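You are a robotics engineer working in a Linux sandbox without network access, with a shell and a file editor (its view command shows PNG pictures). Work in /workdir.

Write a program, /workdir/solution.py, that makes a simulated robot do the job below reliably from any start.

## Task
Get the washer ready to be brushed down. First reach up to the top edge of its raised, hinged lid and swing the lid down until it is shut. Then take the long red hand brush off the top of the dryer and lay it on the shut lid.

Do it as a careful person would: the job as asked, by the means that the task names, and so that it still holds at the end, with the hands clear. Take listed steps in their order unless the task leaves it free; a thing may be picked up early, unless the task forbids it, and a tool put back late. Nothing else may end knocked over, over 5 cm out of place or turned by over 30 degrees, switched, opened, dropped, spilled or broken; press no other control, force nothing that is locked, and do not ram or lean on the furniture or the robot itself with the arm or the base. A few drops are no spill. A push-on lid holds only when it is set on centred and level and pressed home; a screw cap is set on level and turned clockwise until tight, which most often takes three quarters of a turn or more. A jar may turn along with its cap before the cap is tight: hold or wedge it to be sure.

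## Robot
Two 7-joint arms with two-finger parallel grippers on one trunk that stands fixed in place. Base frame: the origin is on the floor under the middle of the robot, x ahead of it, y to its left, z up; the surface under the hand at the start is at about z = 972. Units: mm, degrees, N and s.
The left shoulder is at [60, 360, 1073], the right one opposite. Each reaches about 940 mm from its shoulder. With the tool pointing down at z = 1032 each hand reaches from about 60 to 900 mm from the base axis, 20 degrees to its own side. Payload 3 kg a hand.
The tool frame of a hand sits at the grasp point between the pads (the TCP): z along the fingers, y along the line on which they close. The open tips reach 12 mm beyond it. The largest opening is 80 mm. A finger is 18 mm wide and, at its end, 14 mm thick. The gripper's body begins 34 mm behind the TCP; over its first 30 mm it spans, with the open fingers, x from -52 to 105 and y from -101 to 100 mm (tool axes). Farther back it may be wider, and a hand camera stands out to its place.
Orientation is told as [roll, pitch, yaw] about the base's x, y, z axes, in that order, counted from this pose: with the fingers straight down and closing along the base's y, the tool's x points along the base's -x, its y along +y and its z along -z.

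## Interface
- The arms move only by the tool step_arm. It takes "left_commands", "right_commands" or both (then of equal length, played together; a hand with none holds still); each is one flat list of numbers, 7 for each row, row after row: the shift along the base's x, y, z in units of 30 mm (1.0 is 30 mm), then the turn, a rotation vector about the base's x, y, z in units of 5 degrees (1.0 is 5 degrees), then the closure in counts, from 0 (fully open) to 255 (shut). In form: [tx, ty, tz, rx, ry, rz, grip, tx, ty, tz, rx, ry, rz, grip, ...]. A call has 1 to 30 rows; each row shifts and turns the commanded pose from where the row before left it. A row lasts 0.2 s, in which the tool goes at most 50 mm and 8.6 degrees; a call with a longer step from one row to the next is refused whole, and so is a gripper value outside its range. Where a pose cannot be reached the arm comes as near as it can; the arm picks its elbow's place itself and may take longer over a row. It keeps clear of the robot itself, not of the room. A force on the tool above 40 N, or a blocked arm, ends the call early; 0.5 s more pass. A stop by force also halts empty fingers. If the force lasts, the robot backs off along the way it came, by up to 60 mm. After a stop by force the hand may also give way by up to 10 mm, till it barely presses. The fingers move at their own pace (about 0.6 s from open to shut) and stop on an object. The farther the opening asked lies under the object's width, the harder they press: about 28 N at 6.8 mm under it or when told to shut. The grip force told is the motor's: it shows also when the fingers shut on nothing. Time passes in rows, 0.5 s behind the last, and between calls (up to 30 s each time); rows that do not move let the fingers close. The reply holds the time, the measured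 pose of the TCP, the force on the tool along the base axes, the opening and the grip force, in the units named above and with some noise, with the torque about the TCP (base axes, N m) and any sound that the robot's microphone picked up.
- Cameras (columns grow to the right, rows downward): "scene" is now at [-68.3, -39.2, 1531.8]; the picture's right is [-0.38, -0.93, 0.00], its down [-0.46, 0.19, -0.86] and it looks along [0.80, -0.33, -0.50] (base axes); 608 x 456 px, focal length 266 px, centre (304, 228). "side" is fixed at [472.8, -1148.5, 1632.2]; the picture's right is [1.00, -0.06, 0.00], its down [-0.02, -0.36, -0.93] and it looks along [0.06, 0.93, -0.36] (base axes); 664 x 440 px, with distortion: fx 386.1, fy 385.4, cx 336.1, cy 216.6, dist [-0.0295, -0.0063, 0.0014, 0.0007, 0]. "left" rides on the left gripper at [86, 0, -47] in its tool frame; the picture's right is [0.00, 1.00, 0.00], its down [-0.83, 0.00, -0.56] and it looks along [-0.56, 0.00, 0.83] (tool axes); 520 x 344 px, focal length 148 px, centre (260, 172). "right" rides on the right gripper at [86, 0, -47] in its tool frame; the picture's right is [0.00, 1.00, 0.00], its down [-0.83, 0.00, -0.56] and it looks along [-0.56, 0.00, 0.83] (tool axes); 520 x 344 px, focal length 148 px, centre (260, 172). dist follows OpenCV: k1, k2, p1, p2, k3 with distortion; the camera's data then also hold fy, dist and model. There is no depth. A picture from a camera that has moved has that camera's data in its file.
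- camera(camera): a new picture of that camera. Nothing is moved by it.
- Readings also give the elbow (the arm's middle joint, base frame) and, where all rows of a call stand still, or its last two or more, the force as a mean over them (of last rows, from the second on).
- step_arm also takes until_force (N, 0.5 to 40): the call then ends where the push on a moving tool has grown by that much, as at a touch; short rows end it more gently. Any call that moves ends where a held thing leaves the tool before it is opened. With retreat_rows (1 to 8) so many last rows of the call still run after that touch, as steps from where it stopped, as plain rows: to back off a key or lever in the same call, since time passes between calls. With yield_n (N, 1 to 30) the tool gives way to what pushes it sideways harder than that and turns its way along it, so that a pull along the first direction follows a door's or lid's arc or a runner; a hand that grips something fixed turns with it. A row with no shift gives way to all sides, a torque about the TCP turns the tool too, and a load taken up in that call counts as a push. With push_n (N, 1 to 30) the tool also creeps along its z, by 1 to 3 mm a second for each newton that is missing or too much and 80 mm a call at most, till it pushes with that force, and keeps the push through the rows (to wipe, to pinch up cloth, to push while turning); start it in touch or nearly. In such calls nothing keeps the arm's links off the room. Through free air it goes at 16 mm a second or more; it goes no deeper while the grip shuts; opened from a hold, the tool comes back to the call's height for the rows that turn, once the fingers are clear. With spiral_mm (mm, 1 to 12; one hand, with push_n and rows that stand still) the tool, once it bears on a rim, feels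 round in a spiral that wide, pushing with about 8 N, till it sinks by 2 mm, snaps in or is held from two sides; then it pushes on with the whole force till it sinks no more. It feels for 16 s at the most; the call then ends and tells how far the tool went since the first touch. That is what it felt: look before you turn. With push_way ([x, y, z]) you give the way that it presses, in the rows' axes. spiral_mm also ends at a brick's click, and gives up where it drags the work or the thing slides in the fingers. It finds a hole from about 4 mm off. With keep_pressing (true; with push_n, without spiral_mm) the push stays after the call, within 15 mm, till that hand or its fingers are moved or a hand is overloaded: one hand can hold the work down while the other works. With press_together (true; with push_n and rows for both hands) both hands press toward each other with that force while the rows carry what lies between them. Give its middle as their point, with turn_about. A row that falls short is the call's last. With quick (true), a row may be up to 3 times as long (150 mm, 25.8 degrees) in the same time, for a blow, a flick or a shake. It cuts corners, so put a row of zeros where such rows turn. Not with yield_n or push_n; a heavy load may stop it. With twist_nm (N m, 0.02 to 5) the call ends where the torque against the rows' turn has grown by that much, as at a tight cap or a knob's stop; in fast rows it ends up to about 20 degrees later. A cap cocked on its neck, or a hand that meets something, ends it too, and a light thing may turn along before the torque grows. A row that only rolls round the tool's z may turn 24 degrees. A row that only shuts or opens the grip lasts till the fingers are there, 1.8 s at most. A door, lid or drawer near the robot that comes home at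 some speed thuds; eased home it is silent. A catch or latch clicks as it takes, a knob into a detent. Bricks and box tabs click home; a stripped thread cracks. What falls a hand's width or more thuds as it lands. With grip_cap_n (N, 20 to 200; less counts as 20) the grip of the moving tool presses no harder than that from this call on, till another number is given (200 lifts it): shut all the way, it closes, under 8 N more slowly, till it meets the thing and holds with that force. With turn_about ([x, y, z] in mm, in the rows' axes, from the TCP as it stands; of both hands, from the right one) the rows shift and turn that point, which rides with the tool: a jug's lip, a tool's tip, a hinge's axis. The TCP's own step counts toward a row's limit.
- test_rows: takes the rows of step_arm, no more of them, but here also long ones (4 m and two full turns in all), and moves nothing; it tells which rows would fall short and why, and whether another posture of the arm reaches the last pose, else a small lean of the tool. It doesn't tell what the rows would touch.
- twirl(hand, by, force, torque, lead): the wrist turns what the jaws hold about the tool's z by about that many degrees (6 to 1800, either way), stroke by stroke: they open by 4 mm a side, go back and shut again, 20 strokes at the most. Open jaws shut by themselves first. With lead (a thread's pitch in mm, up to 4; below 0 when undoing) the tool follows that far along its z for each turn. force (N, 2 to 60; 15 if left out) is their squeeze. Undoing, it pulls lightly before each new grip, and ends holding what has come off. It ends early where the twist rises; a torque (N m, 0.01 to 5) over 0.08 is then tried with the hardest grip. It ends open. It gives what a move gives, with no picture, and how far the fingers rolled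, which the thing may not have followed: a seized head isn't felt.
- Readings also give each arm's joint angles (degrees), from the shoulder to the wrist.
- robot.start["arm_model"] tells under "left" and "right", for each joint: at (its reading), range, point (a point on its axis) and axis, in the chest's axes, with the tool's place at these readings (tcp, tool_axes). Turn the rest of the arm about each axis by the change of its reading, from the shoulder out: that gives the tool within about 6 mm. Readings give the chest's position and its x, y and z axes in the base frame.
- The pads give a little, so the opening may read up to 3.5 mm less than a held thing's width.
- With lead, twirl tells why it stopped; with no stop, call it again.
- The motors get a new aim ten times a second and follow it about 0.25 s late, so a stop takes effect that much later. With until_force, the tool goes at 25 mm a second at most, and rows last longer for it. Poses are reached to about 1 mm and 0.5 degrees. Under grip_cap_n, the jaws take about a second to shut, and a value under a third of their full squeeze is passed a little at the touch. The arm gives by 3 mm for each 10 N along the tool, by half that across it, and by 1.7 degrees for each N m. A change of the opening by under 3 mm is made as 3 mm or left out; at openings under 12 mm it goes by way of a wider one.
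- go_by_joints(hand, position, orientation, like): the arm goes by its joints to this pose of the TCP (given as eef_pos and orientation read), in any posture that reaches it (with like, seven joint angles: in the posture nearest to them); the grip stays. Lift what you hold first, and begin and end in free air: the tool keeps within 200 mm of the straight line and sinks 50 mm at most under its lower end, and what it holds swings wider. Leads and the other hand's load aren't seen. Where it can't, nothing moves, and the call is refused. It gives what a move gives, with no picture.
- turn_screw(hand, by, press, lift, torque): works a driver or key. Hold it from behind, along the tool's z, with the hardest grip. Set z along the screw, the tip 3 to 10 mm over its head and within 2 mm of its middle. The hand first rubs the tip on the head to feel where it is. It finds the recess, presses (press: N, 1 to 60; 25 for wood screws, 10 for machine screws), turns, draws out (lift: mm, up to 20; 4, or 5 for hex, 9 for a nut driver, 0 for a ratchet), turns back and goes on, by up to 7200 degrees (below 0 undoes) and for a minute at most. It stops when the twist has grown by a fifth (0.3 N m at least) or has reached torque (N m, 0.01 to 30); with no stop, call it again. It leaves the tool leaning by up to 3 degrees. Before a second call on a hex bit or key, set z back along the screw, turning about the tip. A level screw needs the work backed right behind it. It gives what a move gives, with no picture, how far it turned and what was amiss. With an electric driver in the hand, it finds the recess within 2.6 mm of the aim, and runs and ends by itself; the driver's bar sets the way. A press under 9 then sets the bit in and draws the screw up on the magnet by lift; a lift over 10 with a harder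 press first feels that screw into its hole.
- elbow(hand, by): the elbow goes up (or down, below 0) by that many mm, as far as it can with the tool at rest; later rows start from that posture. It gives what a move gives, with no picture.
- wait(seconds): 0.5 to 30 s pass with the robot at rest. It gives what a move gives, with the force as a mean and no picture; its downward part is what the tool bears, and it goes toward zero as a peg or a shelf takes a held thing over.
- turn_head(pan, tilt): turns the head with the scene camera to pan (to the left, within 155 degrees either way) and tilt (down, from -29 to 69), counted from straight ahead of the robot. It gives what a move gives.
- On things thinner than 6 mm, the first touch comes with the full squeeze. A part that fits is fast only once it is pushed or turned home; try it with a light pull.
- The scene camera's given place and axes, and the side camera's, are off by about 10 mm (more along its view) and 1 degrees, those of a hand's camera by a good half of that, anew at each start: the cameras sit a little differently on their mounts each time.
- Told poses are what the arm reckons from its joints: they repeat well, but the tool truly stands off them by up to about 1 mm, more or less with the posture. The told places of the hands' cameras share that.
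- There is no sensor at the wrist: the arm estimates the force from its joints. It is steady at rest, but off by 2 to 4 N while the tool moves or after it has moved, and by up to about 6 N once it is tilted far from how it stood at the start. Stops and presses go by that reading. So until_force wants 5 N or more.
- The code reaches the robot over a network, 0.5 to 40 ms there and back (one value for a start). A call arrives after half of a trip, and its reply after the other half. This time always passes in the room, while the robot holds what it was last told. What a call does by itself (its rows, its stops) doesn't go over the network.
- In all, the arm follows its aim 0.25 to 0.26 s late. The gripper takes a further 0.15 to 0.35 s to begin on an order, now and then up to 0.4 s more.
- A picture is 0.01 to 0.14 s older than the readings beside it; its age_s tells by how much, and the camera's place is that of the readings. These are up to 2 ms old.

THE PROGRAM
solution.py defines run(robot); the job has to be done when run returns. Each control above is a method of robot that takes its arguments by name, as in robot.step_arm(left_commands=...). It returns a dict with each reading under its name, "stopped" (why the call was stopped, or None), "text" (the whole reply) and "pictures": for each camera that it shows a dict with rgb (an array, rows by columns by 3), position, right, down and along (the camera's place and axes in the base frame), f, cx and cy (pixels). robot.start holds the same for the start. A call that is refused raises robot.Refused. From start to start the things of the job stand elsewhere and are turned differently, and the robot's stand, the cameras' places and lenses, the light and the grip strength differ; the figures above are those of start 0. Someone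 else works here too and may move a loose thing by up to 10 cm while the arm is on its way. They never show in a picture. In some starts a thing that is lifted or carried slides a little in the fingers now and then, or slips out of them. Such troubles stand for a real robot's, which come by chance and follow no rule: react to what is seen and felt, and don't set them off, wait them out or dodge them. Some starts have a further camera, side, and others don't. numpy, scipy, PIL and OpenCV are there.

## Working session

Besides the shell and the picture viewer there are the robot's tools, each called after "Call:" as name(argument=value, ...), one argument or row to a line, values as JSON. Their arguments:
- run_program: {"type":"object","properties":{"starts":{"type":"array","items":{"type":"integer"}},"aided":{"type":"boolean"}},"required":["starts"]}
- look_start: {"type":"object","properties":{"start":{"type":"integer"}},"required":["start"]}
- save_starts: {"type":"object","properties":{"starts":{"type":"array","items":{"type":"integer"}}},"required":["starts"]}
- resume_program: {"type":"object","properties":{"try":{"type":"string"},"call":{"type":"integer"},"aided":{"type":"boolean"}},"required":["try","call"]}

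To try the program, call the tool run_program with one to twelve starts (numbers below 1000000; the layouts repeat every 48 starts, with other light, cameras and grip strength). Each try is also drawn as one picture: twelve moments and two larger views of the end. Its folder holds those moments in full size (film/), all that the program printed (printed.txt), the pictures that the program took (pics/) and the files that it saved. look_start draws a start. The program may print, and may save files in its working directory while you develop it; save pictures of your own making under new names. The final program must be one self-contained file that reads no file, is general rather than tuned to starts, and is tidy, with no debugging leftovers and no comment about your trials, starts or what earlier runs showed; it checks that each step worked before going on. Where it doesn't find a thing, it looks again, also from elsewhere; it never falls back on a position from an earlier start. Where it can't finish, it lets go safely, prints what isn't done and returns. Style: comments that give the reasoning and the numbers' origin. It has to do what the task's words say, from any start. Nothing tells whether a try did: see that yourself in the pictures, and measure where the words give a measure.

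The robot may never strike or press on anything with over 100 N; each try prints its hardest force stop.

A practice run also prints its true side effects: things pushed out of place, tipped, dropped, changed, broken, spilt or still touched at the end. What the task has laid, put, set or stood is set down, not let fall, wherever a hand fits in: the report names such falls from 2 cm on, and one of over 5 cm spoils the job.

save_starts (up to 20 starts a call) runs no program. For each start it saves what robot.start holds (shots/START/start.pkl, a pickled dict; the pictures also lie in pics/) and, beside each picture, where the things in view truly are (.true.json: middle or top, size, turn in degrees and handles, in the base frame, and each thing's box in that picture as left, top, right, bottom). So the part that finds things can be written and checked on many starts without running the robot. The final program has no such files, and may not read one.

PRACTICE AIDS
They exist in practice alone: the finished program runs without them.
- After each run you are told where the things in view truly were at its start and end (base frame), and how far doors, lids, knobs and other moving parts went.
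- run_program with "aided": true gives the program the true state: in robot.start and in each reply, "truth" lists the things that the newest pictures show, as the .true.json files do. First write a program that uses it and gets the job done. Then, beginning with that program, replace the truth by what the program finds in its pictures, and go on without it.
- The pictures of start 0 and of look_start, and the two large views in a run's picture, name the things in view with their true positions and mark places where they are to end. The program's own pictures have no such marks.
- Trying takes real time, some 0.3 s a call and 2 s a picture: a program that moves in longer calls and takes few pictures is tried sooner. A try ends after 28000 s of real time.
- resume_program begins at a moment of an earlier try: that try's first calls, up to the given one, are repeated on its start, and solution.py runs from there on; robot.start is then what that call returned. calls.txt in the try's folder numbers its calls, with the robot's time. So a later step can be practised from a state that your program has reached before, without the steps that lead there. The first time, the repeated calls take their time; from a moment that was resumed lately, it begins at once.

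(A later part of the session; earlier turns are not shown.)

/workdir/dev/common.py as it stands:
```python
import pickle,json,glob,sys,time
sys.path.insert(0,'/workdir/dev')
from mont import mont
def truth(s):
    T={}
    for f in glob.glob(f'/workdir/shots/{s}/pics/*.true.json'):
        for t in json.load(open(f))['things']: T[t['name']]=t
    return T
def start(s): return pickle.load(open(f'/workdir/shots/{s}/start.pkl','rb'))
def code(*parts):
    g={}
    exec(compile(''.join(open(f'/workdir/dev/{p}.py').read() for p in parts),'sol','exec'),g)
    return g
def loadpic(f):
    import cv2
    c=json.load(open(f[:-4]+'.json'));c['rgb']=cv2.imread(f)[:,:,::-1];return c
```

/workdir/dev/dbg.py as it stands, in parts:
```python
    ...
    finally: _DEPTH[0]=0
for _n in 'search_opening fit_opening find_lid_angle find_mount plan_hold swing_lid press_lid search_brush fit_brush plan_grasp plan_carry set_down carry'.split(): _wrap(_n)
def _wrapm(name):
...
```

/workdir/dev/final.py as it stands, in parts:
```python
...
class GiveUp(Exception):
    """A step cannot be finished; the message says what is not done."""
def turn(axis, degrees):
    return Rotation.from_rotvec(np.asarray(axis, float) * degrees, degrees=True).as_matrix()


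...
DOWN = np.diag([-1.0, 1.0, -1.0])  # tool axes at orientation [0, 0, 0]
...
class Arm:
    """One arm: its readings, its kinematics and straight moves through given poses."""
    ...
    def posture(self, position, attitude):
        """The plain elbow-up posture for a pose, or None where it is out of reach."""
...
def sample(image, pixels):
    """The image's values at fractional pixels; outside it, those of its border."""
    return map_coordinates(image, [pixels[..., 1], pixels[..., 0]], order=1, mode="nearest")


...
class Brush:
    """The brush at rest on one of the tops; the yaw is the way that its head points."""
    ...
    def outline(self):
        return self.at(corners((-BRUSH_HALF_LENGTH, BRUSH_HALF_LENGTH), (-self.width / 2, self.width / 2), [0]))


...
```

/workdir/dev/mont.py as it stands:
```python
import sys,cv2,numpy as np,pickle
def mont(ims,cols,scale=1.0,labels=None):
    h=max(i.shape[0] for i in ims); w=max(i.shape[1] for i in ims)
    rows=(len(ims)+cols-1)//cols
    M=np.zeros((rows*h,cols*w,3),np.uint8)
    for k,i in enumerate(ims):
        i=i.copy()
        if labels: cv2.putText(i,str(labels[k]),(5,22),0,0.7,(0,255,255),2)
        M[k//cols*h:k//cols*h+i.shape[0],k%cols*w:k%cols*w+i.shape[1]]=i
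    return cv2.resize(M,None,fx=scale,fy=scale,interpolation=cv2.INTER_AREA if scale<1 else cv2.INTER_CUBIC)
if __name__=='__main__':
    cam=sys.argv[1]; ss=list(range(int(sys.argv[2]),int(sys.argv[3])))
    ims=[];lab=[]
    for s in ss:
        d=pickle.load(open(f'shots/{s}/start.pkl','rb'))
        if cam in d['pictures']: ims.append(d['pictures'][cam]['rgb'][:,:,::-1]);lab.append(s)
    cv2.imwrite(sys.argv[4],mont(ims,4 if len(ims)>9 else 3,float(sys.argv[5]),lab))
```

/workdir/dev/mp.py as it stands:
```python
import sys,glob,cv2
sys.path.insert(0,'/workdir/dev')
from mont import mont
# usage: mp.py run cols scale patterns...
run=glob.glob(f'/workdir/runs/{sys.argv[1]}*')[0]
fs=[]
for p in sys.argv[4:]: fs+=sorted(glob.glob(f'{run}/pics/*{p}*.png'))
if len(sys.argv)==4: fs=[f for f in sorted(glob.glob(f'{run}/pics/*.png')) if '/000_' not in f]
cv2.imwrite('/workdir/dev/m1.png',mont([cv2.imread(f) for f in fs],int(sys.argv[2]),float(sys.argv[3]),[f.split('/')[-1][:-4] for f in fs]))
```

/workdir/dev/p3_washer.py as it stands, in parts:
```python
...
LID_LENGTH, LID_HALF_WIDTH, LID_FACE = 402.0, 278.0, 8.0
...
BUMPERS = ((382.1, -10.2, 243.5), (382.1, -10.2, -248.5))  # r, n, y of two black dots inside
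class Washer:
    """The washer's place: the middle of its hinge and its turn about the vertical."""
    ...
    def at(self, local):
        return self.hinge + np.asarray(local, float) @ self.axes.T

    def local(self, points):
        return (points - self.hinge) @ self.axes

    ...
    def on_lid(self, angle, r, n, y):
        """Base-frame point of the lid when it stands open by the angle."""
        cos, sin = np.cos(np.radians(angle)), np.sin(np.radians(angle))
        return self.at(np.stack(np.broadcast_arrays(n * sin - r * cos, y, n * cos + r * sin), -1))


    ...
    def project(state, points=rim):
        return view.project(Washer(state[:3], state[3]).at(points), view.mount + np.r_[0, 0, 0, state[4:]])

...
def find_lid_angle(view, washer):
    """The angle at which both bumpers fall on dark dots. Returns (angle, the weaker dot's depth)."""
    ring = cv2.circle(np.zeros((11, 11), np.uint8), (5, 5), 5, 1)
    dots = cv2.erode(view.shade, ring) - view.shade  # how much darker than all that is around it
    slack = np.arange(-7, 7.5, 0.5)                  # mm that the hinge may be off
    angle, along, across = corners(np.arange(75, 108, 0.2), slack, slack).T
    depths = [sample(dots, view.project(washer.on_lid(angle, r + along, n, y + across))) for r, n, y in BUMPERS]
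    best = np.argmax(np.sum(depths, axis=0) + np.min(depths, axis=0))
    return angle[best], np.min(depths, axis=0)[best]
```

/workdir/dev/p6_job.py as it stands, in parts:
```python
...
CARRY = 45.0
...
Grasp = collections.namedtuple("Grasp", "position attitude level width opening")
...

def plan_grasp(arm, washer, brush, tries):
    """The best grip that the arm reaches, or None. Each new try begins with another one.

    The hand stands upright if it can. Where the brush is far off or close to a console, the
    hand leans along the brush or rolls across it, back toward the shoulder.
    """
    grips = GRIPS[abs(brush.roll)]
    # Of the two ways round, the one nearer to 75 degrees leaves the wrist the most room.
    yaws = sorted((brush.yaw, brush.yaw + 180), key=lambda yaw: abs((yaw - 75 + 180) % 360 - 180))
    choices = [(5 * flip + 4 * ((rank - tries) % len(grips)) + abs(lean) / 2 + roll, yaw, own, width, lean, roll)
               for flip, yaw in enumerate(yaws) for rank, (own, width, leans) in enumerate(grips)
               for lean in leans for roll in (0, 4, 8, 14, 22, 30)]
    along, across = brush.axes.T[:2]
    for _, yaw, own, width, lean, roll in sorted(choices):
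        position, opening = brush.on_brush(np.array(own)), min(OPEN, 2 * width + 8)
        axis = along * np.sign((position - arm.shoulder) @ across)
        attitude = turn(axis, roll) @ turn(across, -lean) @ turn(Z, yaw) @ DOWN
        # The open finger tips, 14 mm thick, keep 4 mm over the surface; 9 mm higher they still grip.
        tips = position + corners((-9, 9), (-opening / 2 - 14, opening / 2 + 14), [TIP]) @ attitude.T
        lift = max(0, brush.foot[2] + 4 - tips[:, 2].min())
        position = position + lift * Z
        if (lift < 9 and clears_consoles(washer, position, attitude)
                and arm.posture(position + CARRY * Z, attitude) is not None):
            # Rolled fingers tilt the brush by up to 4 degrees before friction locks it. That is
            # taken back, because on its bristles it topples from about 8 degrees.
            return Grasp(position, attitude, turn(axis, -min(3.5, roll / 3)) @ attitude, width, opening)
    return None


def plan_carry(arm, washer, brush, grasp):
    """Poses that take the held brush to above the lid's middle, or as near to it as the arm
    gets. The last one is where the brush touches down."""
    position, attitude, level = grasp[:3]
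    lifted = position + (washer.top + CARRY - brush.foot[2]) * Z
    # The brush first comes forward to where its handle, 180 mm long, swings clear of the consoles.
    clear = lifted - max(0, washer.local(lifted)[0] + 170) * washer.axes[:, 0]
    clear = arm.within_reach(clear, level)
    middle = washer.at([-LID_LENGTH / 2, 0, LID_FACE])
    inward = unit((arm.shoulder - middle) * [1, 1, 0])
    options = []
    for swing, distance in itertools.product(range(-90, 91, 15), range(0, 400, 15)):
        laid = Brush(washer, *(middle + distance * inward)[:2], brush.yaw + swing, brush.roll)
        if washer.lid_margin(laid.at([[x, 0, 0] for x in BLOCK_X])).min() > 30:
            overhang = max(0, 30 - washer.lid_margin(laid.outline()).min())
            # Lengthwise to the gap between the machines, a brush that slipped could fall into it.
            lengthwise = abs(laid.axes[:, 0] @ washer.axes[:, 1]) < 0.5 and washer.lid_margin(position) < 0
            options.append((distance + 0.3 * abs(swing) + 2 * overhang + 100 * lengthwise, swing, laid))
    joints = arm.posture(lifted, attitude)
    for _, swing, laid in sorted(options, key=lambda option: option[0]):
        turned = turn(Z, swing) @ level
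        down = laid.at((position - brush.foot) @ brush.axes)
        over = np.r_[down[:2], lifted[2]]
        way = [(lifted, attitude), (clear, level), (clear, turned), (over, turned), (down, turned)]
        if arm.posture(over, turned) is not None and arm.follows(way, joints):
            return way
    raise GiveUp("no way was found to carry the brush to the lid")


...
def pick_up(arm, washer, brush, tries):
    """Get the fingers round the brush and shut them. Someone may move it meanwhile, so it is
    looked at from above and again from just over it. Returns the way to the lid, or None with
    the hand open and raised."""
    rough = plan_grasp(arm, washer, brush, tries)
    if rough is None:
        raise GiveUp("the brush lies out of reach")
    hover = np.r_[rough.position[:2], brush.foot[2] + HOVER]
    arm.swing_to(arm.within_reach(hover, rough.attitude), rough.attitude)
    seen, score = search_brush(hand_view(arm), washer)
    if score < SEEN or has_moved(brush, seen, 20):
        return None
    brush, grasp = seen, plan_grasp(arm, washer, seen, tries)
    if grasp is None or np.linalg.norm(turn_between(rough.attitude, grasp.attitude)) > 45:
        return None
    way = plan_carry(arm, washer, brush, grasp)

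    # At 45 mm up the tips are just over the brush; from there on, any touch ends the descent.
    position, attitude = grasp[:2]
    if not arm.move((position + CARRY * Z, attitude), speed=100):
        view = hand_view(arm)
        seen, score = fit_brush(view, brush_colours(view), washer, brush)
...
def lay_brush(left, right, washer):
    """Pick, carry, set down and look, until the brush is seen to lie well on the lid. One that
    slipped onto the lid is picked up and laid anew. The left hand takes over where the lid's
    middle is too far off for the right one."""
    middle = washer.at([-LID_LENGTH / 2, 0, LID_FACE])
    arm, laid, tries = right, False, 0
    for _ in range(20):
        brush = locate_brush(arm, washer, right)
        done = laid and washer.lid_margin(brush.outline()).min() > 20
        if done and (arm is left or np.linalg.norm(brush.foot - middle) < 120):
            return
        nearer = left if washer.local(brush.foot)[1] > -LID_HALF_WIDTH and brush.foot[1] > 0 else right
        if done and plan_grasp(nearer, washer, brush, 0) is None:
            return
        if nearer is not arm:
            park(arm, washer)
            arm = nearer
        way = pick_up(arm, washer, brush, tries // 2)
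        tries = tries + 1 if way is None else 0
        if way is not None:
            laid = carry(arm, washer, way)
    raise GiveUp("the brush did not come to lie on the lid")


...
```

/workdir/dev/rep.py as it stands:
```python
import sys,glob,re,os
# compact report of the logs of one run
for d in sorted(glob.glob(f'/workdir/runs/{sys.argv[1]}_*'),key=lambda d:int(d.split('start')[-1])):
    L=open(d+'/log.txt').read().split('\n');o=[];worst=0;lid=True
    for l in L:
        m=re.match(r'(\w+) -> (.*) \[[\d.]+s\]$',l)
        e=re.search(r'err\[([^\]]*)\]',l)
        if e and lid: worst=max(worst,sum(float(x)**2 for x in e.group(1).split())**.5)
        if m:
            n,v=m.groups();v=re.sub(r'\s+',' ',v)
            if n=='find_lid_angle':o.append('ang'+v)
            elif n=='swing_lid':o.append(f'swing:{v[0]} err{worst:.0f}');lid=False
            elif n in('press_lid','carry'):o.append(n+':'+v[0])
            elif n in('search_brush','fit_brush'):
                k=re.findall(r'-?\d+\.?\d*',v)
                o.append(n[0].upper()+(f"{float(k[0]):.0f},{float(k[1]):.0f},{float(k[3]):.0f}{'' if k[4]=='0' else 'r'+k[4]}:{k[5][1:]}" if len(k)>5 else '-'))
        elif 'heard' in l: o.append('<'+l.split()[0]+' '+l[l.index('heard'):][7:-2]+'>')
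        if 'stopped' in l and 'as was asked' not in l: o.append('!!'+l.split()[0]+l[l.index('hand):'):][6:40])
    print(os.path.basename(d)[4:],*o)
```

Call:
run_program(
  starts=[8,12,13,14,15,16,17,18,19,20],
)

```text
start 8: the program ran to its end; ended at 82 s after 41 calls; force stops 0; side effects: none; picture: runs/019_start8/film.png
truly, at the start (base frame, mm): washer lid middle [796.0, 49.0, 1189.0], turned to 92.0 degrees (shut 0.0, open 104.0); hand brush middle [704.0, -730.0, 1011.0], turned -115.0 degrees; washer load size dial middle [858.0, 295.0, 1058.0], turned to 60.0 degrees (shut 0.0, open 120.0); dryer heat dial middle [904.0, -456.0, 1058.0], turned to 0.0 degrees (shut 0.0, open 120.0)
truly, at the end (base frame, mm): washer lid middle [583.0, 49.0, 985.0], turned to -0.0 degrees (shut 0.0, open 104.0); hand brush middle [589.0, 54.0, 1031.0], turned -115.0 degrees; laundry soap bar middle [550.0, -770.0, 987.0], turned -90.0 degrees
truly, parts that move: washer lid turns from 0 (shut) to 104 (open) degrees: 92 at the start, -0 to 92 on the way, -0 at the end; washer load size dial turns from 0 (shut) to 120 (open) degrees: 60 at the start, 60 to 60 on the way, 60 at the end; dryer heat dial turns from 0 (shut) to 120 (open) degrees: 0 at the start, 0 to 0 on the way, 0 at the end; dryer timer dial turns from 0 (shut) to 180 (open) degrees: -0 at the start, -0 to -0 on the way, -0 at the end; dryer start button slides from 0 (shut) to 5 (open) mm: -0 at the start, -0 to -0 on the way, -0 at the end; dryer wrinkle care dial turns from 0 (shut) to 60 (open) degrees: 0 at the start, 0 to 0 on the way, 0 at the end; washer cycle dial turns from 0 (shut) to 250 (open) degrees: 0 at the start, 0 to 0 on the way, 0 at the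 end; washer temperature dial turns from 0 (shut) to 120 (open) degrees: 0 at the start, 0 to 0 on the way, 0 at the end
Done: the lid is shut and the brush lies on it.

start 12: the program ran to its end; ended at 79 s after 40 calls; force stops 0; side effects: none; picture: runs/019_start12/film.png
truly, at the start (base frame, mm): washer lid middle [896.0, 249.0, 1189.0], turned to 92.0 degrees (shut 0.0, open 104.0); hand brush middle [761.0, -241.0, 1011.0], turned -92.0 degrees; laundry soap bar middle [650.0, -382.0, 987.0], turned -90.0 degrees
truly, at the end (base frame, mm): washer lid middle [683.0, 249.0, 985.0], turned to -0.0 degrees (shut 0.0, open 104.0); hand brush middle [632.0, 202.0, 1031.0], turned -108.0 degrees; laundry soap bar middle [650.0, -382.0, 987.0], turned -90.0 degrees
truly, parts that move: washer lid turns from 0 (shut) to 104 (open) degrees: 92 at the start, -0 to 92 on the way, -0 at the end; washer load size dial turns from 0 (shut) to 120 (open) degrees: 60 at the start, 60 to 60 on the way, 60 at the end; dryer heat dial turns from 0 (shut) to 120 (open) degrees: 0 at the start, 0 to 0 on the way, 0 at the end; dryer wrinkle care dial turns from 0 (shut) to 60 (open) degrees: 0 at the start, 0 to 0 on the way, 0 at the end; dryer timer dial turns from 0 (shut) to 180 (open) degrees: -0 at the start, -0 to -0 on the way, -0 at the end; washer start button slides from 0 (shut) to 5 (open) mm: -0 at the start, -0 to -0 on the way, -0 at the end; washer cycle dial turns from 0 (shut) to 250 (open) degrees: 0 at the start, 0 to 0 on the way, 0 at the end
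Done: the lid is shut and the brush lies on it.

start 13: the program ran to its end; ended at 81 s after 41 calls; force stops 0; side effects: none; picture: runs/019_start13/film.png
truly, at the start (base frame, mm): washer lid middle [846.0, 199.0, 1189.0], turned to 92.0 degrees (shut 0.0, open 104.0); hand brush middle [618.0, -404.0, 1011.0], turned 38.0 degrees; washer load size dial middle [908.0, 445.0, 1058.0], turned to 60.0 degrees (shut 0.0, open 120.0); laundry soap bar middle [600.0, -643.0, 987.0], turned -90.0 degrees
truly, at the end (base frame, mm): washer lid middle [633.0, 199.0, 985.0], turned to -0.0 degrees (shut 0.0, open 104.0); hand brush middle [619.0, 177.0, 1031.0], turned -52.0 degrees; laundry soap bar middle [600.0, -643.0, 987.0], turned -90.0 degrees
truly, parts that move: washer lid turns from 0 (shut) to 104 (open) degrees: 92 at the start, -0 to 92 on the way, -0 at the end; washer load size dial turns from 0 (shut) to 120 (open) degrees: 60 at the start, 60 to 60 on the way, 60 at the end; washer start button slides from 0 (shut) to 5 (open) mm: -0 at the start, -0 to -0 on the way, -0 at the end; dryer wrinkle care dial turns from 0 (shut) to 60 (open) degrees: 0 at the start, 0 to 0 on the way, 0 at the end; dryer heat dial turns from 0 (shut) to 120 (open) degrees: 0 at the start, 0 to 0 on the way, 0 at the end; dryer timer dial turns from 0 (shut) to 180 (open) degrees: -0 at the start, -0 to -0 on the way, -0 at the end; washer cycle dial turns from 0 (shut) to 250 (open) degrees: 0 at the start, 0 to 0 on the way, 0 at the end
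Done: the lid is shut and the brush lies on it.

start 14: the program ran to its end; ended at 84 s after 40 calls; force stops 0; side effects: none; picture: runs/019_start14/film.png
truly, at the start (base frame, mm): washer lid middle [796.0, 49.0, 1189.0], turned to 92.0 degrees (shut 0.0, open 104.0); hand brush middle [535.0, -483.0, 1011.0], turned -36.0 degrees; washer start button middle [862.0, -190.0, 1056.0], slid to -0.0 (shut 0.0, open 5.0); dryer heat dial middle [904.0, -456.0, 1058.0], turned to 0.0 degrees (shut 0.0, open 120.0); laundry soap bar middle [592.0, -650.0, 987.0], turned -90.0 degrees
truly, at the end (base frame, mm): washer lid middle [583.0, 49.0, 985.0], turned to -0.0 degrees (shut 0.0, open 104.0); hand brush middle [585.0, 52.0, 1031.0], turned -36.0 degrees; laundry soap bar middle [592.0, -650.0, 987.0], turned -90.0 degrees
truly, parts that move: washer lid turns from 0 (shut) to 104 (open) degrees: 92 at the start, -0 to 92 on the way, -0 at the end; washer start button slides from 0 (shut) to 5 (open) mm: -0 at the start, -0 to -0 on the way, -0 at the end; dryer heat dial turns from 0 (shut) to 120 (open) degrees: 0 at the start, 0 to 0 on the way, 0 at the end; dryer wrinkle care dial turns from 0 (shut) to 60 (open) degrees: 0 at the start, 0 to 0 on the way, 0 at the end; dryer timer dial turns from 0 (shut) to 180 (open) degrees: -0 at the start, -0 to -0 on the way, -0 at the end
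Done: the lid is shut and the brush lies on it.

start 15: the program ran to its end; ended at 82 s after 40 calls; force stops 0; side effects: none; picture: runs/019_start15/film.png
truly, at the start (base frame, mm): washer lid middle [796.0, 49.0, 1189.0], turned to 92.0 degrees (shut 0.0, open 104.0); hand brush middle [507.0, -448.0, 1011.0], turned 42.0 degrees; washer load size dial middle [858.0, 295.0, 1058.0], turned to 60.0 degrees (shut 0.0, open 120.0); laundry soap bar middle [550.0, -619.0, 987.0], turned -90.0 degrees; dryer heat dial middle [904.0, -456.0, 1058.0], turned to 0.0 degrees (shut 0.0, open 120.0)
truly, at the end (base frame, mm): washer lid middle [583.0, 49.0, 985.0], turned to -0.0 degrees (shut 0.0, open 104.0); hand brush middle [591.0, 57.0, 1031.0], turned 42.0 degrees; laundry soap bar middle [550.0, -619.0, 987.0], turned -90.0 degrees
truly, parts that move: washer lid turns from 0 (shut) to 104 (open) degrees: 92 at the start, -0 to 92 on the way, -0 at the end; washer load size dial turns from 0 (shut) to 120 (open) degrees: 60 at the start, 60 to 60 on the way, 60 at the end; dryer heat dial turns from 0 (shut) to 120 (open) degrees: 0 at the start, 0 to 0 on the way, 0 at the end; dryer wrinkle care dial turns from 0 (shut) to 60 (open) degrees: 0 at the start, 0 to 0 on the way, 0 at the end; washer start button slides from 0 (shut) to 5 (open) mm: -0 at the start, -0 to -0 on the way, -0 at the end; washer cycle dial turns from 0 (shut) to 250 (open) degrees: 0 at the start, 0 to 0 on the way, 0 at the end; washer temperature dial turns from 0 (shut) to 120 (open) degrees: 0 at the start, 0 to 0 on the way, 0 at the end
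Done: the lid is shut and the brush lies on it.

start 16: the program ran to its end; ended at 115 s after 65 calls; force stops 0; side effects: none; picture: runs/019_start16/film.png
truly, at the start (base frame, mm): washer lid middle [796.0, 49.0, 1189.0], turned to 92.0 degrees (shut 0.0, open 104.0); hand brush middle [550.0, -523.0, 1011.0], turned 159.0 degrees; washer start button middle [862.0, -190.0, 1056.0], slid to -0.0 (shut 0.0, open 5.0); dryer heat dial middle [904.0, -456.0, 1058.0], turned to 0.0 degrees (shut 0.0, open 120.0); laundry soap bar middle [646.0, -650.0, 987.0], turned -90.0 degrees
truly, at the end (base frame, mm): washer lid middle [583.0, 49.0, 985.0], turned to -0.0 degrees (shut 0.0, open 104.0); hand brush middle [575.0, 47.0, 1010.0], turned 143.0 degrees; laundry soap bar middle [646.0, -650.0, 987.0], turned -90.0 degrees
truly, parts that move: washer lid turns from 0 (shut) to 104 (open) degrees: 92 at the start, -0 to 92 on the way, -0 at the end; washer start button slides from 0 (shut) to 5 (open) mm: -0 at the start, -0 to -0 on the way, -0 at the end; dryer heat dial turns from 0 (shut) to 120 (open) degrees: 0 at the start, 0 to 0 on the way, 0 at the end; dryer wrinkle care dial turns from 0 (shut) to 60 (open) degrees: 0 at the start, 0 to 0 on the way, 0 at the end; dryer timer dial turns from 0 (shut) to 180 (open) degrees: -0 at the start, -0 to -0 on the way, -0 at the end
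Done: the lid is shut and the brush lies on it.

start 17: the program ran to its end; ended at 79 s after 40 calls; force stops 0; side effects: none; picture: runs/019_start17/film.png
truly, at the start (base frame, mm): washer lid middle [846.0, 99.0, 1189.0], turned to 92.0 degrees (shut 0.0, open 104.0); hand brush middle [620.0, -338.0, 1011.0], turned 2.0 degrees; laundry soap bar middle [600.0, -542.0, 987.0], turned -90.0 degrees; washer load size dial middle [908.0, 345.0, 1058.0], turned to 60.0 degrees (shut 0.0, open 120.0)
truly, at the end (base frame, mm): washer lid middle [633.0, 99.0, 985.0], turned to -0.0 degrees (shut 0.0, open 104.0); hand brush middle [641.0, 101.0, 1031.0], turned -43.0 degrees; laundry soap bar middle [600.0, -542.0, 987.0], turned -90.0 degrees
truly, parts that move: washer lid turns from 0 (shut) to 104 (open) degrees: 92 at the start, -0 to 92 on the way, -0 at the end; washer load size dial turns from 0 (shut) to 120 (open) degrees: 60 at the start, 60 to 60 on the way, 60 at the end; dryer heat dial turns from 0 (shut) to 120 (open) degrees: 0 at the start, 0 to 0 on the way, 0 at the end; washer start button slides from 0 (shut) to 5 (open) mm: -0 at the start, -0 to -0 on the way, -0 at the end; dryer wrinkle care dial turns from 0 (shut) to 60 (open) degrees: 0 at the start, 0 to 0 on the way, 0 at the end; dryer timer dial turns from 0 (shut) to 180 (open) degrees: -0 at the start, -0 to -0 on the way, -0 at the end; washer cycle dial turns from 0 (shut) to 250 (open) degrees: 0 at the start, 0 to 0 on the way, 0 at the end; washer temperature dial turns from 0 (shut) to 120 (open) degrees: 0 at the start, 0 to 0 on the way, 0 at the end
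Done: the lid is shut and the brush lies on it.

start 18: the program crashed; ended at 91 s after 44 calls; force stops 0; side effects: none; picture: runs/019_start18/film.png
truly, at the start (base frame, mm): washer lid middle [846.0, 399.0, 1189.0], turned to 92.0 degrees (shut 0.0, open 104.0); hand brush middle [792.0, -397.0, 1011.0], turned 46.0 degrees; laundry soap bar middle [600.0, -410.0, 987.0], turned -90.0 degrees
truly, at the end (base frame, mm): washer lid middle [633.0, 399.0, 985.0], turned to -0.0 degrees (shut 0.0, open 104.0); hand brush middle [531.0, 256.0, 1031.0], turned -44.0 degrees; laundry soap bar middle [600.0, -410.0, 987.0], turned -90.0 degrees; washer start button middle [912.0, 160.0, 1056.0], slid to -0.0 (shut 0.0, open 5.0); washer cycle dial middle [908.0, 405.0, 1058.0], turned to 0.0 degrees (shut 0.0, open 250.0)
truly, parts that move: washer lid turns from 0 (shut) to 104 (open) degrees: 92 at the start, -0 to 92 on the way, -0 at the end; washer start button slides from 0 (shut) to 5 (open) mm: -0 at the start, -0 to -0 on the way, -0 at the end; dryer timer dial turns from 0 (shut) to 180 (open) degrees: -0 at the start, -0 to -0 on the way, -0 at the end; dryer start button slides from 0 (shut) to 5 (open) mm: -0 at the start, -0 to -0 on the way, -0 at the end; dryer wrinkle care dial turns from 0 (shut) to 60 (open) degrees: 0 at the start, 0 to 0 on the way, 0 at the end; dryer heat dial turns from 0 (shut) to 120 (open) degrees: 0 at the start, 0 to 0 on the way, 0 at the end; cold supply valve turns from 0 (shut) to 270 (open) degrees: 270 at the start, 270 to 270 on the way, 270 at the end; dryer drum turns from 0 (shut) to 360 (open) degrees: 0 at the start, 0 to 0 on the way, 0 at the end
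Traceback (most recent call last):
  File "solution.py", line 947, in run
    lay_brush(left, right, washer)
    ~~~~~~~~~^^^^^^^^^^^^^^^^^^^^^
  File "solution.py", line 919, in lay_brush
    way = pick_up(arm, washer, brush, tries // 2)
  File "solution.py", line 861, in pick_up
    way = plan_carry(arm, washer, brush, grasp)
  File "solution.py", line 970, in g
    t=_t.process_time();r=f(*a,**k)
                          ~^^^^^^^^
  File "solution.py", line 819, in plan_carry
    if arm.posture(over, turned) is not None and arm.follows(way, joints):
                                                 ~~~~~~~~~~~^^^^^^^^^^^^^
  File "solution.py", line 133, in follows
    here, facing, _ = self.forward(joints)
                      ~~~~~~~~~~~~^^^^^^^^
  File "solution.py", line 75, in forward
    turns = Rotation.from_rotvec(self.axes * (joints - self.zero)[:, None], degrees=True)
                                              ~~~~~~~^~~~~~~~~~~
TypeError: unsupported operand type(s) for -: 'NoneType' and 'float'

start 19: the program ran to its end; ended at 83 s after 40 calls; force stops 0; side effects: none; picture: runs/019_start19/film.png
truly, at the start (base frame, mm): washer lid middle [796.0, 49.0, 1189.0], turned to 92.0 degrees (shut 0.0, open 104.0); hand brush middle [648.0, -480.0, 1011.0], turned 136.0 degrees; washer start button middle [862.0, -190.0, 1056.0], slid to -0.0 (shut 0.0, open 5.0); dryer heat dial middle [904.0, -456.0, 1058.0], turned to 0.0 degrees (shut 0.0, open 120.0)
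truly, at the end (base frame, mm): washer lid middle [583.0, 49.0, 985.0], turned to -0.0 degrees (shut 0.0, open 104.0); hand brush middle [585.0, 55.0, 1031.0], turned 136.0 degrees; laundry soap bar middle [550.0, -680.0, 987.0], turned -90.0 degrees
truly, parts that move: washer lid turns from 0 (shut) to 104 (open) degrees: 92 at the start, -0 to 92 on the way, -0 at the end; washer start button slides from 0 (shut) to 5 (open) mm: -0 at the start, -0 to -0 on the way, -0 at the end; dryer heat dial turns from 0 (shut) to 120 (open) degrees: 0 at the start, 0 to 0 on the way, 0 at the end; washer cycle dial turns from 0 (shut) to 250 (open) degrees: 0 at the start, 0 to 0 on the way, 0 at the end; dryer wrinkle care dial turns from 0 (shut) to 60 (open) degrees: 0 at the start, 0 to 0 on the way, 0 at the end; dryer timer dial turns from 0 (shut) to 180 (open) degrees: -0 at the start, -0 to -0 on the way, -0 at the end
Done: the lid is shut and the brush lies on it.

start 20: the program ran to its end; ended at 102 s after 54 calls; force stops 0; side effects: none; picture: runs/019_start20/film.png
truly, at the start (base frame, mm): washer lid middle [846.0, 399.0, 1189.0], turned to 92.0 degrees (shut 0.0, open 104.0); hand brush middle [568.0, -350.0, 1011.0], turned 168.0 degrees; laundry soap bar middle [600.0, -500.0, 987.0], turned -90.0 degrees
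truly, at the end (base frame, mm): washer lid middle [633.0, 399.0, 985.0], turned to -0.0 degrees (shut 0.0, open 104.0); hand brush middle [635.0, 404.0, 1031.0], turned -117.0 degrees; laundry soap bar middle [600.0, -500.0, 987.0], turned -90.0 degrees
truly, parts that move: washer lid turns from 0 (shut) to 104 (open) degrees: 92 at the start, -0 to 92 on the way, -0 at the end; washer load size dial turns from 0 (shut) to 120 (open) degrees: 60 at the start, 60 to 60 on the way, 60 at the end; washer start button slides from 0 (shut) to 5 (open) mm: -0 at the start, -0 to -0 on the way, -0 at the end; dryer timer dial turns from 0 (shut) to 180 (open) degrees: -0 at the start, -0 to -0 on the way, -0 at the end; dryer wrinkle care dial turns from 0 (shut) to 60 (open) degrees: 0 at the start, 0 to 0 on the way, 0 at the end; dryer door turns from 0 (shut) to 115 (open) degrees: 0 at the start, 0 to 0 on the way, 0 at the end; washer cycle dial turns from 0 (shut) to 250 (open) degrees: 0 at the start, 0 to 0 on the way, 0 at the end; washer temperature dial turns from 0 (shut) to 120 (open) degrees: 0 at the start, 0 to 0 on the way, 0 at the end
Done: the lid is shut and the brush lies on it.
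```

```bash
cd /workdir; python3 dev/rep.py $(ls runs | tail -1 | cut -c1-3) | cut -c1-900
```

```text
start8 ang(92.40, 0.32) swing:T err4 <45.3 click> press_lid:T S700,-731,-115:.87 S703,-734,-115:.92 F703,-733,-115:.93 carry:T S588,51,-115:.95
start12 ang(92.80, 0.32) swing:T err3 <44.5 click> press_lid:T S762,-241,-93:.86 S761,-243,-93:.91 F761,-246,-92:.93 carry:T S632,201,-108:.92
start13 ang(92.00, 0.34) swing:T err4 <43.8 click> press_lid:T S617,-406,38:.88 S616,-408,38:.95 F616,-407,38:.95 carry:T S616,179,-52:.96
start14 ang(92.40, 0.34) swing:T err4 <46.0 click> press_lid:T S536,-483,-38:.84 S536,-485,-36:.92 F540,-487,-36:.88 carry:T S586,50,-36:.91
start15 ang(92.00, 0.36) swing:T err3 <45.6 click> press_lid:T S506,-447,43:.91 S506,-449,42:.95 F504,-451,42:.93 carry:T S588,54,42:.95
start16 ang(92.20, 0.47) swing:T err3 <43.9 click> press_lid:T S543,-526,159:.80 S554,-526,159:.94 F554,-526,159:.90 !!69.8 the held thing left the tool; the carry:F S586,-340,134r-90:.92 S584,-338,133r-90:.86 F582,-337,133r-90:.83 !!85.9 the held thing left the tool; the carry:F S583,-342,138r-90:.88 S582,-342,138r-90:.86 F582,-340,138r-90:.82 carry:T S582,50,142r-90:.85
start17 ang(92.20, 0.39) swing:T err2 <44.0 click> press_lid:T S618,-334,2:.86 S615,-338,2:.97 F616,-339,3:.95 carry:T S638,104,-43:.97
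start18 ang(94.00, -0.06) ang(92.20, 0.16) swing:T err3 <46.1 click> press_lid:T S794,-402,45:.88 S789,-401,46:.94 F790,-400,45:.93 carry:T S531,257,-45:.96 S534,252,-43:.91
start19 ang(92.00, 0.27) swing:T err4 <45.8 click> press_lid:T S648,-482,137:.82 S651,-481,136:.93 F652,-483,136:.83 carry:T S590,54,136:.94
start20 ang(92.60, 0.36) swing:T err3 <44.0 click> press_lid:T S562,-348,168:.94 S564,-349,168:.95 F565,-350,168:.94 carry:T S544,284,-117:.92 S543,284,-117:.94 F544,284,-117:.92 carry:T S634,402,-117:.94
```

```bash
cd /workdir; head -18 runs/019_start18/log.txt | cut -c1-170; tail -8 runs/019_start18/log.txt | cut -c1-200; ls runs/019_start18/pics | grep png | tr '\n' ' '; python3 dev/mp.py 019_start18 2 1.5 006_left 008_left
```

```text
find_mount -> ([-1.2  0.8  7.7  0.   0.   0. ], 0.54) [0.3s]
search_opening -> (W([858.6 423.2 984. ],0.00), 0.57) [0.5s]
  2.9 right swing_to [ 529.6 -217.9 1274.1] err[ 1.  -1.1  0.1] F[-0.1, -1.9, -1.0] w79.9 q[ 17 -12   0 102   0  90  17]  
  5.0 left swing_to [ 608.8  483.5 1273.6] err[ 0.1  0.3 -0.4] F[0.8, 0.8, 2.0] w79.9 q[ -6   2  -7  86   0  92 -13]  
find_mount -> ([-1.2  0.8  7.7  0.   0.   0. ], 0.62) [0.2s]
search_opening -> (W([848.6 398.2 984. ],0.00), 0.43) [0.5s]
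fit_opening -> (W([836.7 405.4 984.8],0.95), 0.96) [0.0s]
  8.3 left swing_to [ 666.5  442.3 1364.9] err[ 0.4 -0.3  0.1] F[3.6, -0.1, -4.4] w79.9 q[ -2 -15  -5 118  15  18 -18]  
find_mount -> ([-1.2  1.2  7.7  0.   0.   0. ], 0.61) [0.2s]
find_lid_angle -> (94.00, -0.06) [0.1s]
  9.7 left swing_to [ 607.2  381.5 1374.8] err[ 0.1 -0.1 -0. ] F[2.7, 0.1, -2.4] w79.9 q[ -2 -27   0 127   3  19  -4]  
find_mount -> ([-1.2  1.2  7.7  0.   0.   0. ], 0.62) [0.2s]
find_lid_angle -> (92.20, 0.16) [0.1s]
plan_hold -> Hold(-85,57) [0.0s]
  12.5 left swing_to [ 700.6  317.9 1375.9] err[-0.1 -0.2 -0.1] F[2.8, 0.7, -2.0] w79.9 q[  5 -10  -1 111 -12  19 -76]  
  14.6 left move [ 849.7  320.2 1377.1] err[-0.9 -0.4  1.1] F[2.7, 0.2, -2.9] w79.9 q[  4  19  -1  75  -7  27 -82]  
  16.3 left move [ 841.   320.6 1362.9] err[0. 0. 0.] F[2.1, -0.3, -2.9] w79.9 q[  4  16  -1  80  -8  23 -81] stopped in row 1 (left hand): the force on the tool changed 
  19.6 left move [ 766.9  319.5 1353.6] err[ 0.6  0.3 -0.2] F[2.6, 1.0, -0.4] w79.9 q[  5   2  -2 101 -10  18 -78]  
  82.0 right move [ 524.1  199.8 1157.8] err[-0.2 -0.3 -0. ] F[0.0, -0.6, -2.8] w79.9 q[45 38 10 52 -6 91 97]  
carry -> True [0.1s]
search_brush -> (B([531.4 256.9 992.8],-44.6,0), 0.96) [1.1s]
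  86.5 right swing_to [ 517.5 -239.3 1274.7] err[ 0.1  0.7 -0.1] F[-0.4, -1.7, -1.2] w79.9 q[ 16 -14  -1 104   0  90  14]  
plan_grasp -> ([ 556.4  232.3 1043.8], [ -4.   0. 135.], [ -3.   0. 135.], 36, 80.00) [0.0s]
  91.2 left swing_to [ 556.7  232.  1157.7] err[ 0.3 -0.3 -0.1] F[0.6, 0.4, 1.0] w79.4 q[  46  -11  -28  117  -10   71 -203]  
search_brush -> (B([533.6 252.  992.8],-43.2,0), 0.91) [1.0s]
plan_grasp -> ([ 559.1  228.  1043.8], [  0.   6. 137.], [  0.   6. 137.], 36, 80.00) [0.0s]
000_left.png 000_right.png 000_scene.png 000_side.png 004_left.png 006_left.png 008_left.png 036_right.png 038_right.png 041_right.png 053_right.png 057_left.png 
```

View /workdir/dev/m1.png

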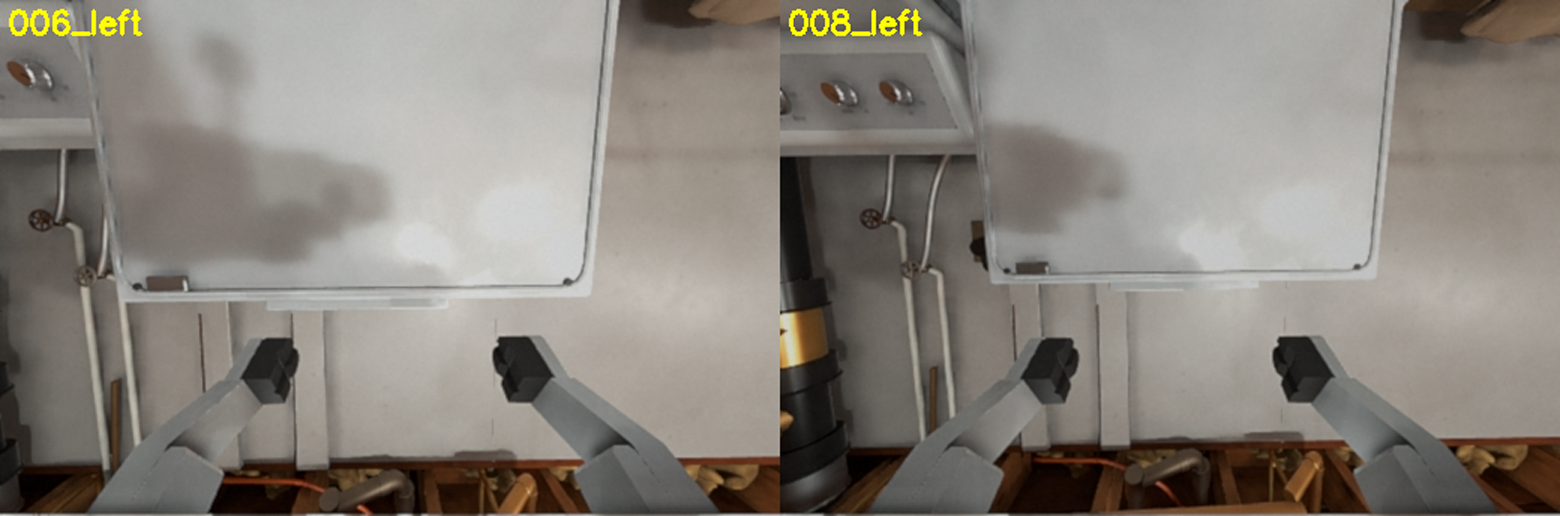

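```bash
cd /workdir; python3 - <<'E'
p='/workdir/dev/p3_washer.py';s=open(p).read()
a=s.index("    slack = np.arange(-7")
s=s[:a]+'''    # The hinge and the camera may be some mm off, and a camera that is turned a little shifts
    # the two dots unequally along the lid. The angle shows in how far apart they are.
    angles, slack = np.arange(75, 108, 0.2), np.arange(-12, 12.5, 0.5)
    angle, across, along = np.meshgrid(angles, slack, slack, indexing="ij")
    depths = np.array([sample(dots, view.project(washer.on_lid(angle, r + along, n, y + across))).max(axis=2)
                       for r, n, y in BUMPERS])
    best = np.unravel_index(np.argmax(depths.sum(axis=0) + depths.min(axis=0)), depths.shape[1:])
    return angles[best[0]], depths.min(axis=0)[best]
'''
open(p,'w').write(s)

p='/workdir/dev/p6_job.py';s=open(p).read()
s=s.replace('''def plan_grasp(arm, washer, brush, tries):
    """The best grip that the arm reaches, or None. Each new try begins with another one.
''','''def grasps(arm, washer, brush, tries):
    """The grips that the arm reaches, the best first. Each new try begins with another one.
''')
s=s.replace('''    # Of the two ways round, the one nearer to 75 degrees leaves the wrist the most room.
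    yaws = sorted((brush.yaw, brush.yaw + 180), key=lambda yaw: abs((yaw - 75 + 180) % 360 - 180))
''','''    # The wrist has the most room at a yaw of about 75 degrees toward the other arm.
    easy = -75 * np.sign(arm.shoulder[1])
    yaws = sorted((brush.yaw, brush.yaw + 180), key=lambda yaw: abs((yaw - easy + 180) % 360 - 180))
''')
s=s.replace('''            return Grasp(position, attitude, turn(axis, -min(3.5, roll / 3)) @ attitude, width, opening)
    return None
''','''            yield Grasp(position, attitude, turn(axis, -min(3.5, roll / 3)) @ attitude, width, opening)
''')
s=s.replace('''gets. The last one is where the brush touches down."""''','''gets, or None. The last one is where the brush touches down."""''')
s=s.replace("    joints = arm.posture(lifted, attitude)\n","    joints = arm.posture(position + CARRY * Z, attitude)\n")
s=s.replace('''    raise GiveUp("no way was found to carry the brush to the lid")
''','''    return None


def plan_move(arm, washer, brush, tries):
    """The best of the first few grips from which there is a way to the lid: (grasp, way)."""
    for grasp in itertools.islice(grasps(arm, washer, brush, tries), 8):
        way = plan_carry(arm, washer, brush, grasp)
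        if way is not None:
            return grasp, way
    return None, None
''')
s=s.replace("    rough = plan_grasp(arm, washer, brush, tries)\n","    rough, _ = plan_move(arm, washer, brush, tries)\n")
s=s.replace("    brush, grasp = seen, plan_grasp(arm, washer, seen, tries)\n","    brush = seen\n    grasp, way = plan_move(arm, washer, brush, tries)\n")
s=s.replace('''        return None
    way = plan_carry(arm, washer, brush, grasp)

''','''        return None

''')
s=s.replace("plan_grasp(nearer, washer, brush, 0) is None","plan_move(nearer, washer, brush, 0)[0] is None")
open(p,'w').write(s)
E
sed -i 's/plan_grasp plan_carry/plan_move/' dev/dbg.py
cat > dev/t12.py <<'E'
from common import *
from multiprocessing import Pool
globals().update(code('p1_motion','p2_view','p3_washer','p4_brush','p5_lid','p6_job'))
np.set_printoptions(precision=0,suppress=True,linewidth=200)
E=lambda v:Rotation.from_matrix(v@DOWN).as_euler('xyz',degrees=True)
def one(k):
    rng=np.random.default_rng(k);s=k%32
    class Rb: start=start(s)
    L,R=Arm(Rb,'left'),Arm(Rb,'right');T=truth(s);W=Washer(T['washer lid']['pivot'],0)
    B=T['hand brush'];c=np.array(B['centre']);d=c-np.array(B['handles'][0]);yaw=np.degrees(np.arctan2(d[1],d[0]))
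    mode=sys.argv[1];a=rng.uniform(0,7);off=np.array([np.cos(a),np.sin(a),0])
    if mode=='moved': c=c+100*off*rng.uniform(.5,1);roll=0;yaw+=rng.uniform(-15,15)
    else:
        t=rng.uniform();c=c+t*(W.at([-200,0,0])-c)+70*off;roll=rng.choice([0,90,-90,180]);yaw+=rng.uniform(-60,60)*min(1,3*t)
    b=Brush(W,c[0],c[1],yaw,roll);o=W.local(b.outline())
    if np.any(o[:,0]>np.where(o[:,1]>-365,42,87)): return None
    arm=L if W.local(b.foot)[1]>-LID_HALF_WIDTH and b.foot[1]>0 else R
    t=time.time()
    try: g,w=plan_move(arm,W,b,0);err=''
    except GiveUp as e: g=None;err=str(e)
    if g is None: return f"FAIL s{s} {arm.name} {b.foot} loc{W.local(b.foot)[:2]} yaw{yaw:.0f} r{roll} dist{np.linalg.norm((b.at(35*X)-arm.shoulder)[:2]):.0f} n{len(list(itertools.islice(grasps(arm,W,b,0),3)))} {err} {time.time()-t:.0f}s"
    return time.time()-t
with Pool(4) as P: r=[x for x in P.map(one,range(int(sys.argv[2]))) if x is not None]
ok=[x for x in r if not isinstance(x,str)];print(len(ok),'of',len(r),'max t',max(ok))
for x in r:
    if isinstance(x,str): print(x)
E
cd dev; nproc; export OMP_NUM_THREADS=1; timeout 280 python3 t12.py moved 256; timeout 280 python3 t12.py slip 384
```

```text
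2
216 of 216 max t 1.7323670387268066
359 of 360 max t 1.5374484062194824
FAIL s31 right [ 762. -271.  972.] loc[ -26. -321.] yaw-81 r-90 dist709 n0  0s
```

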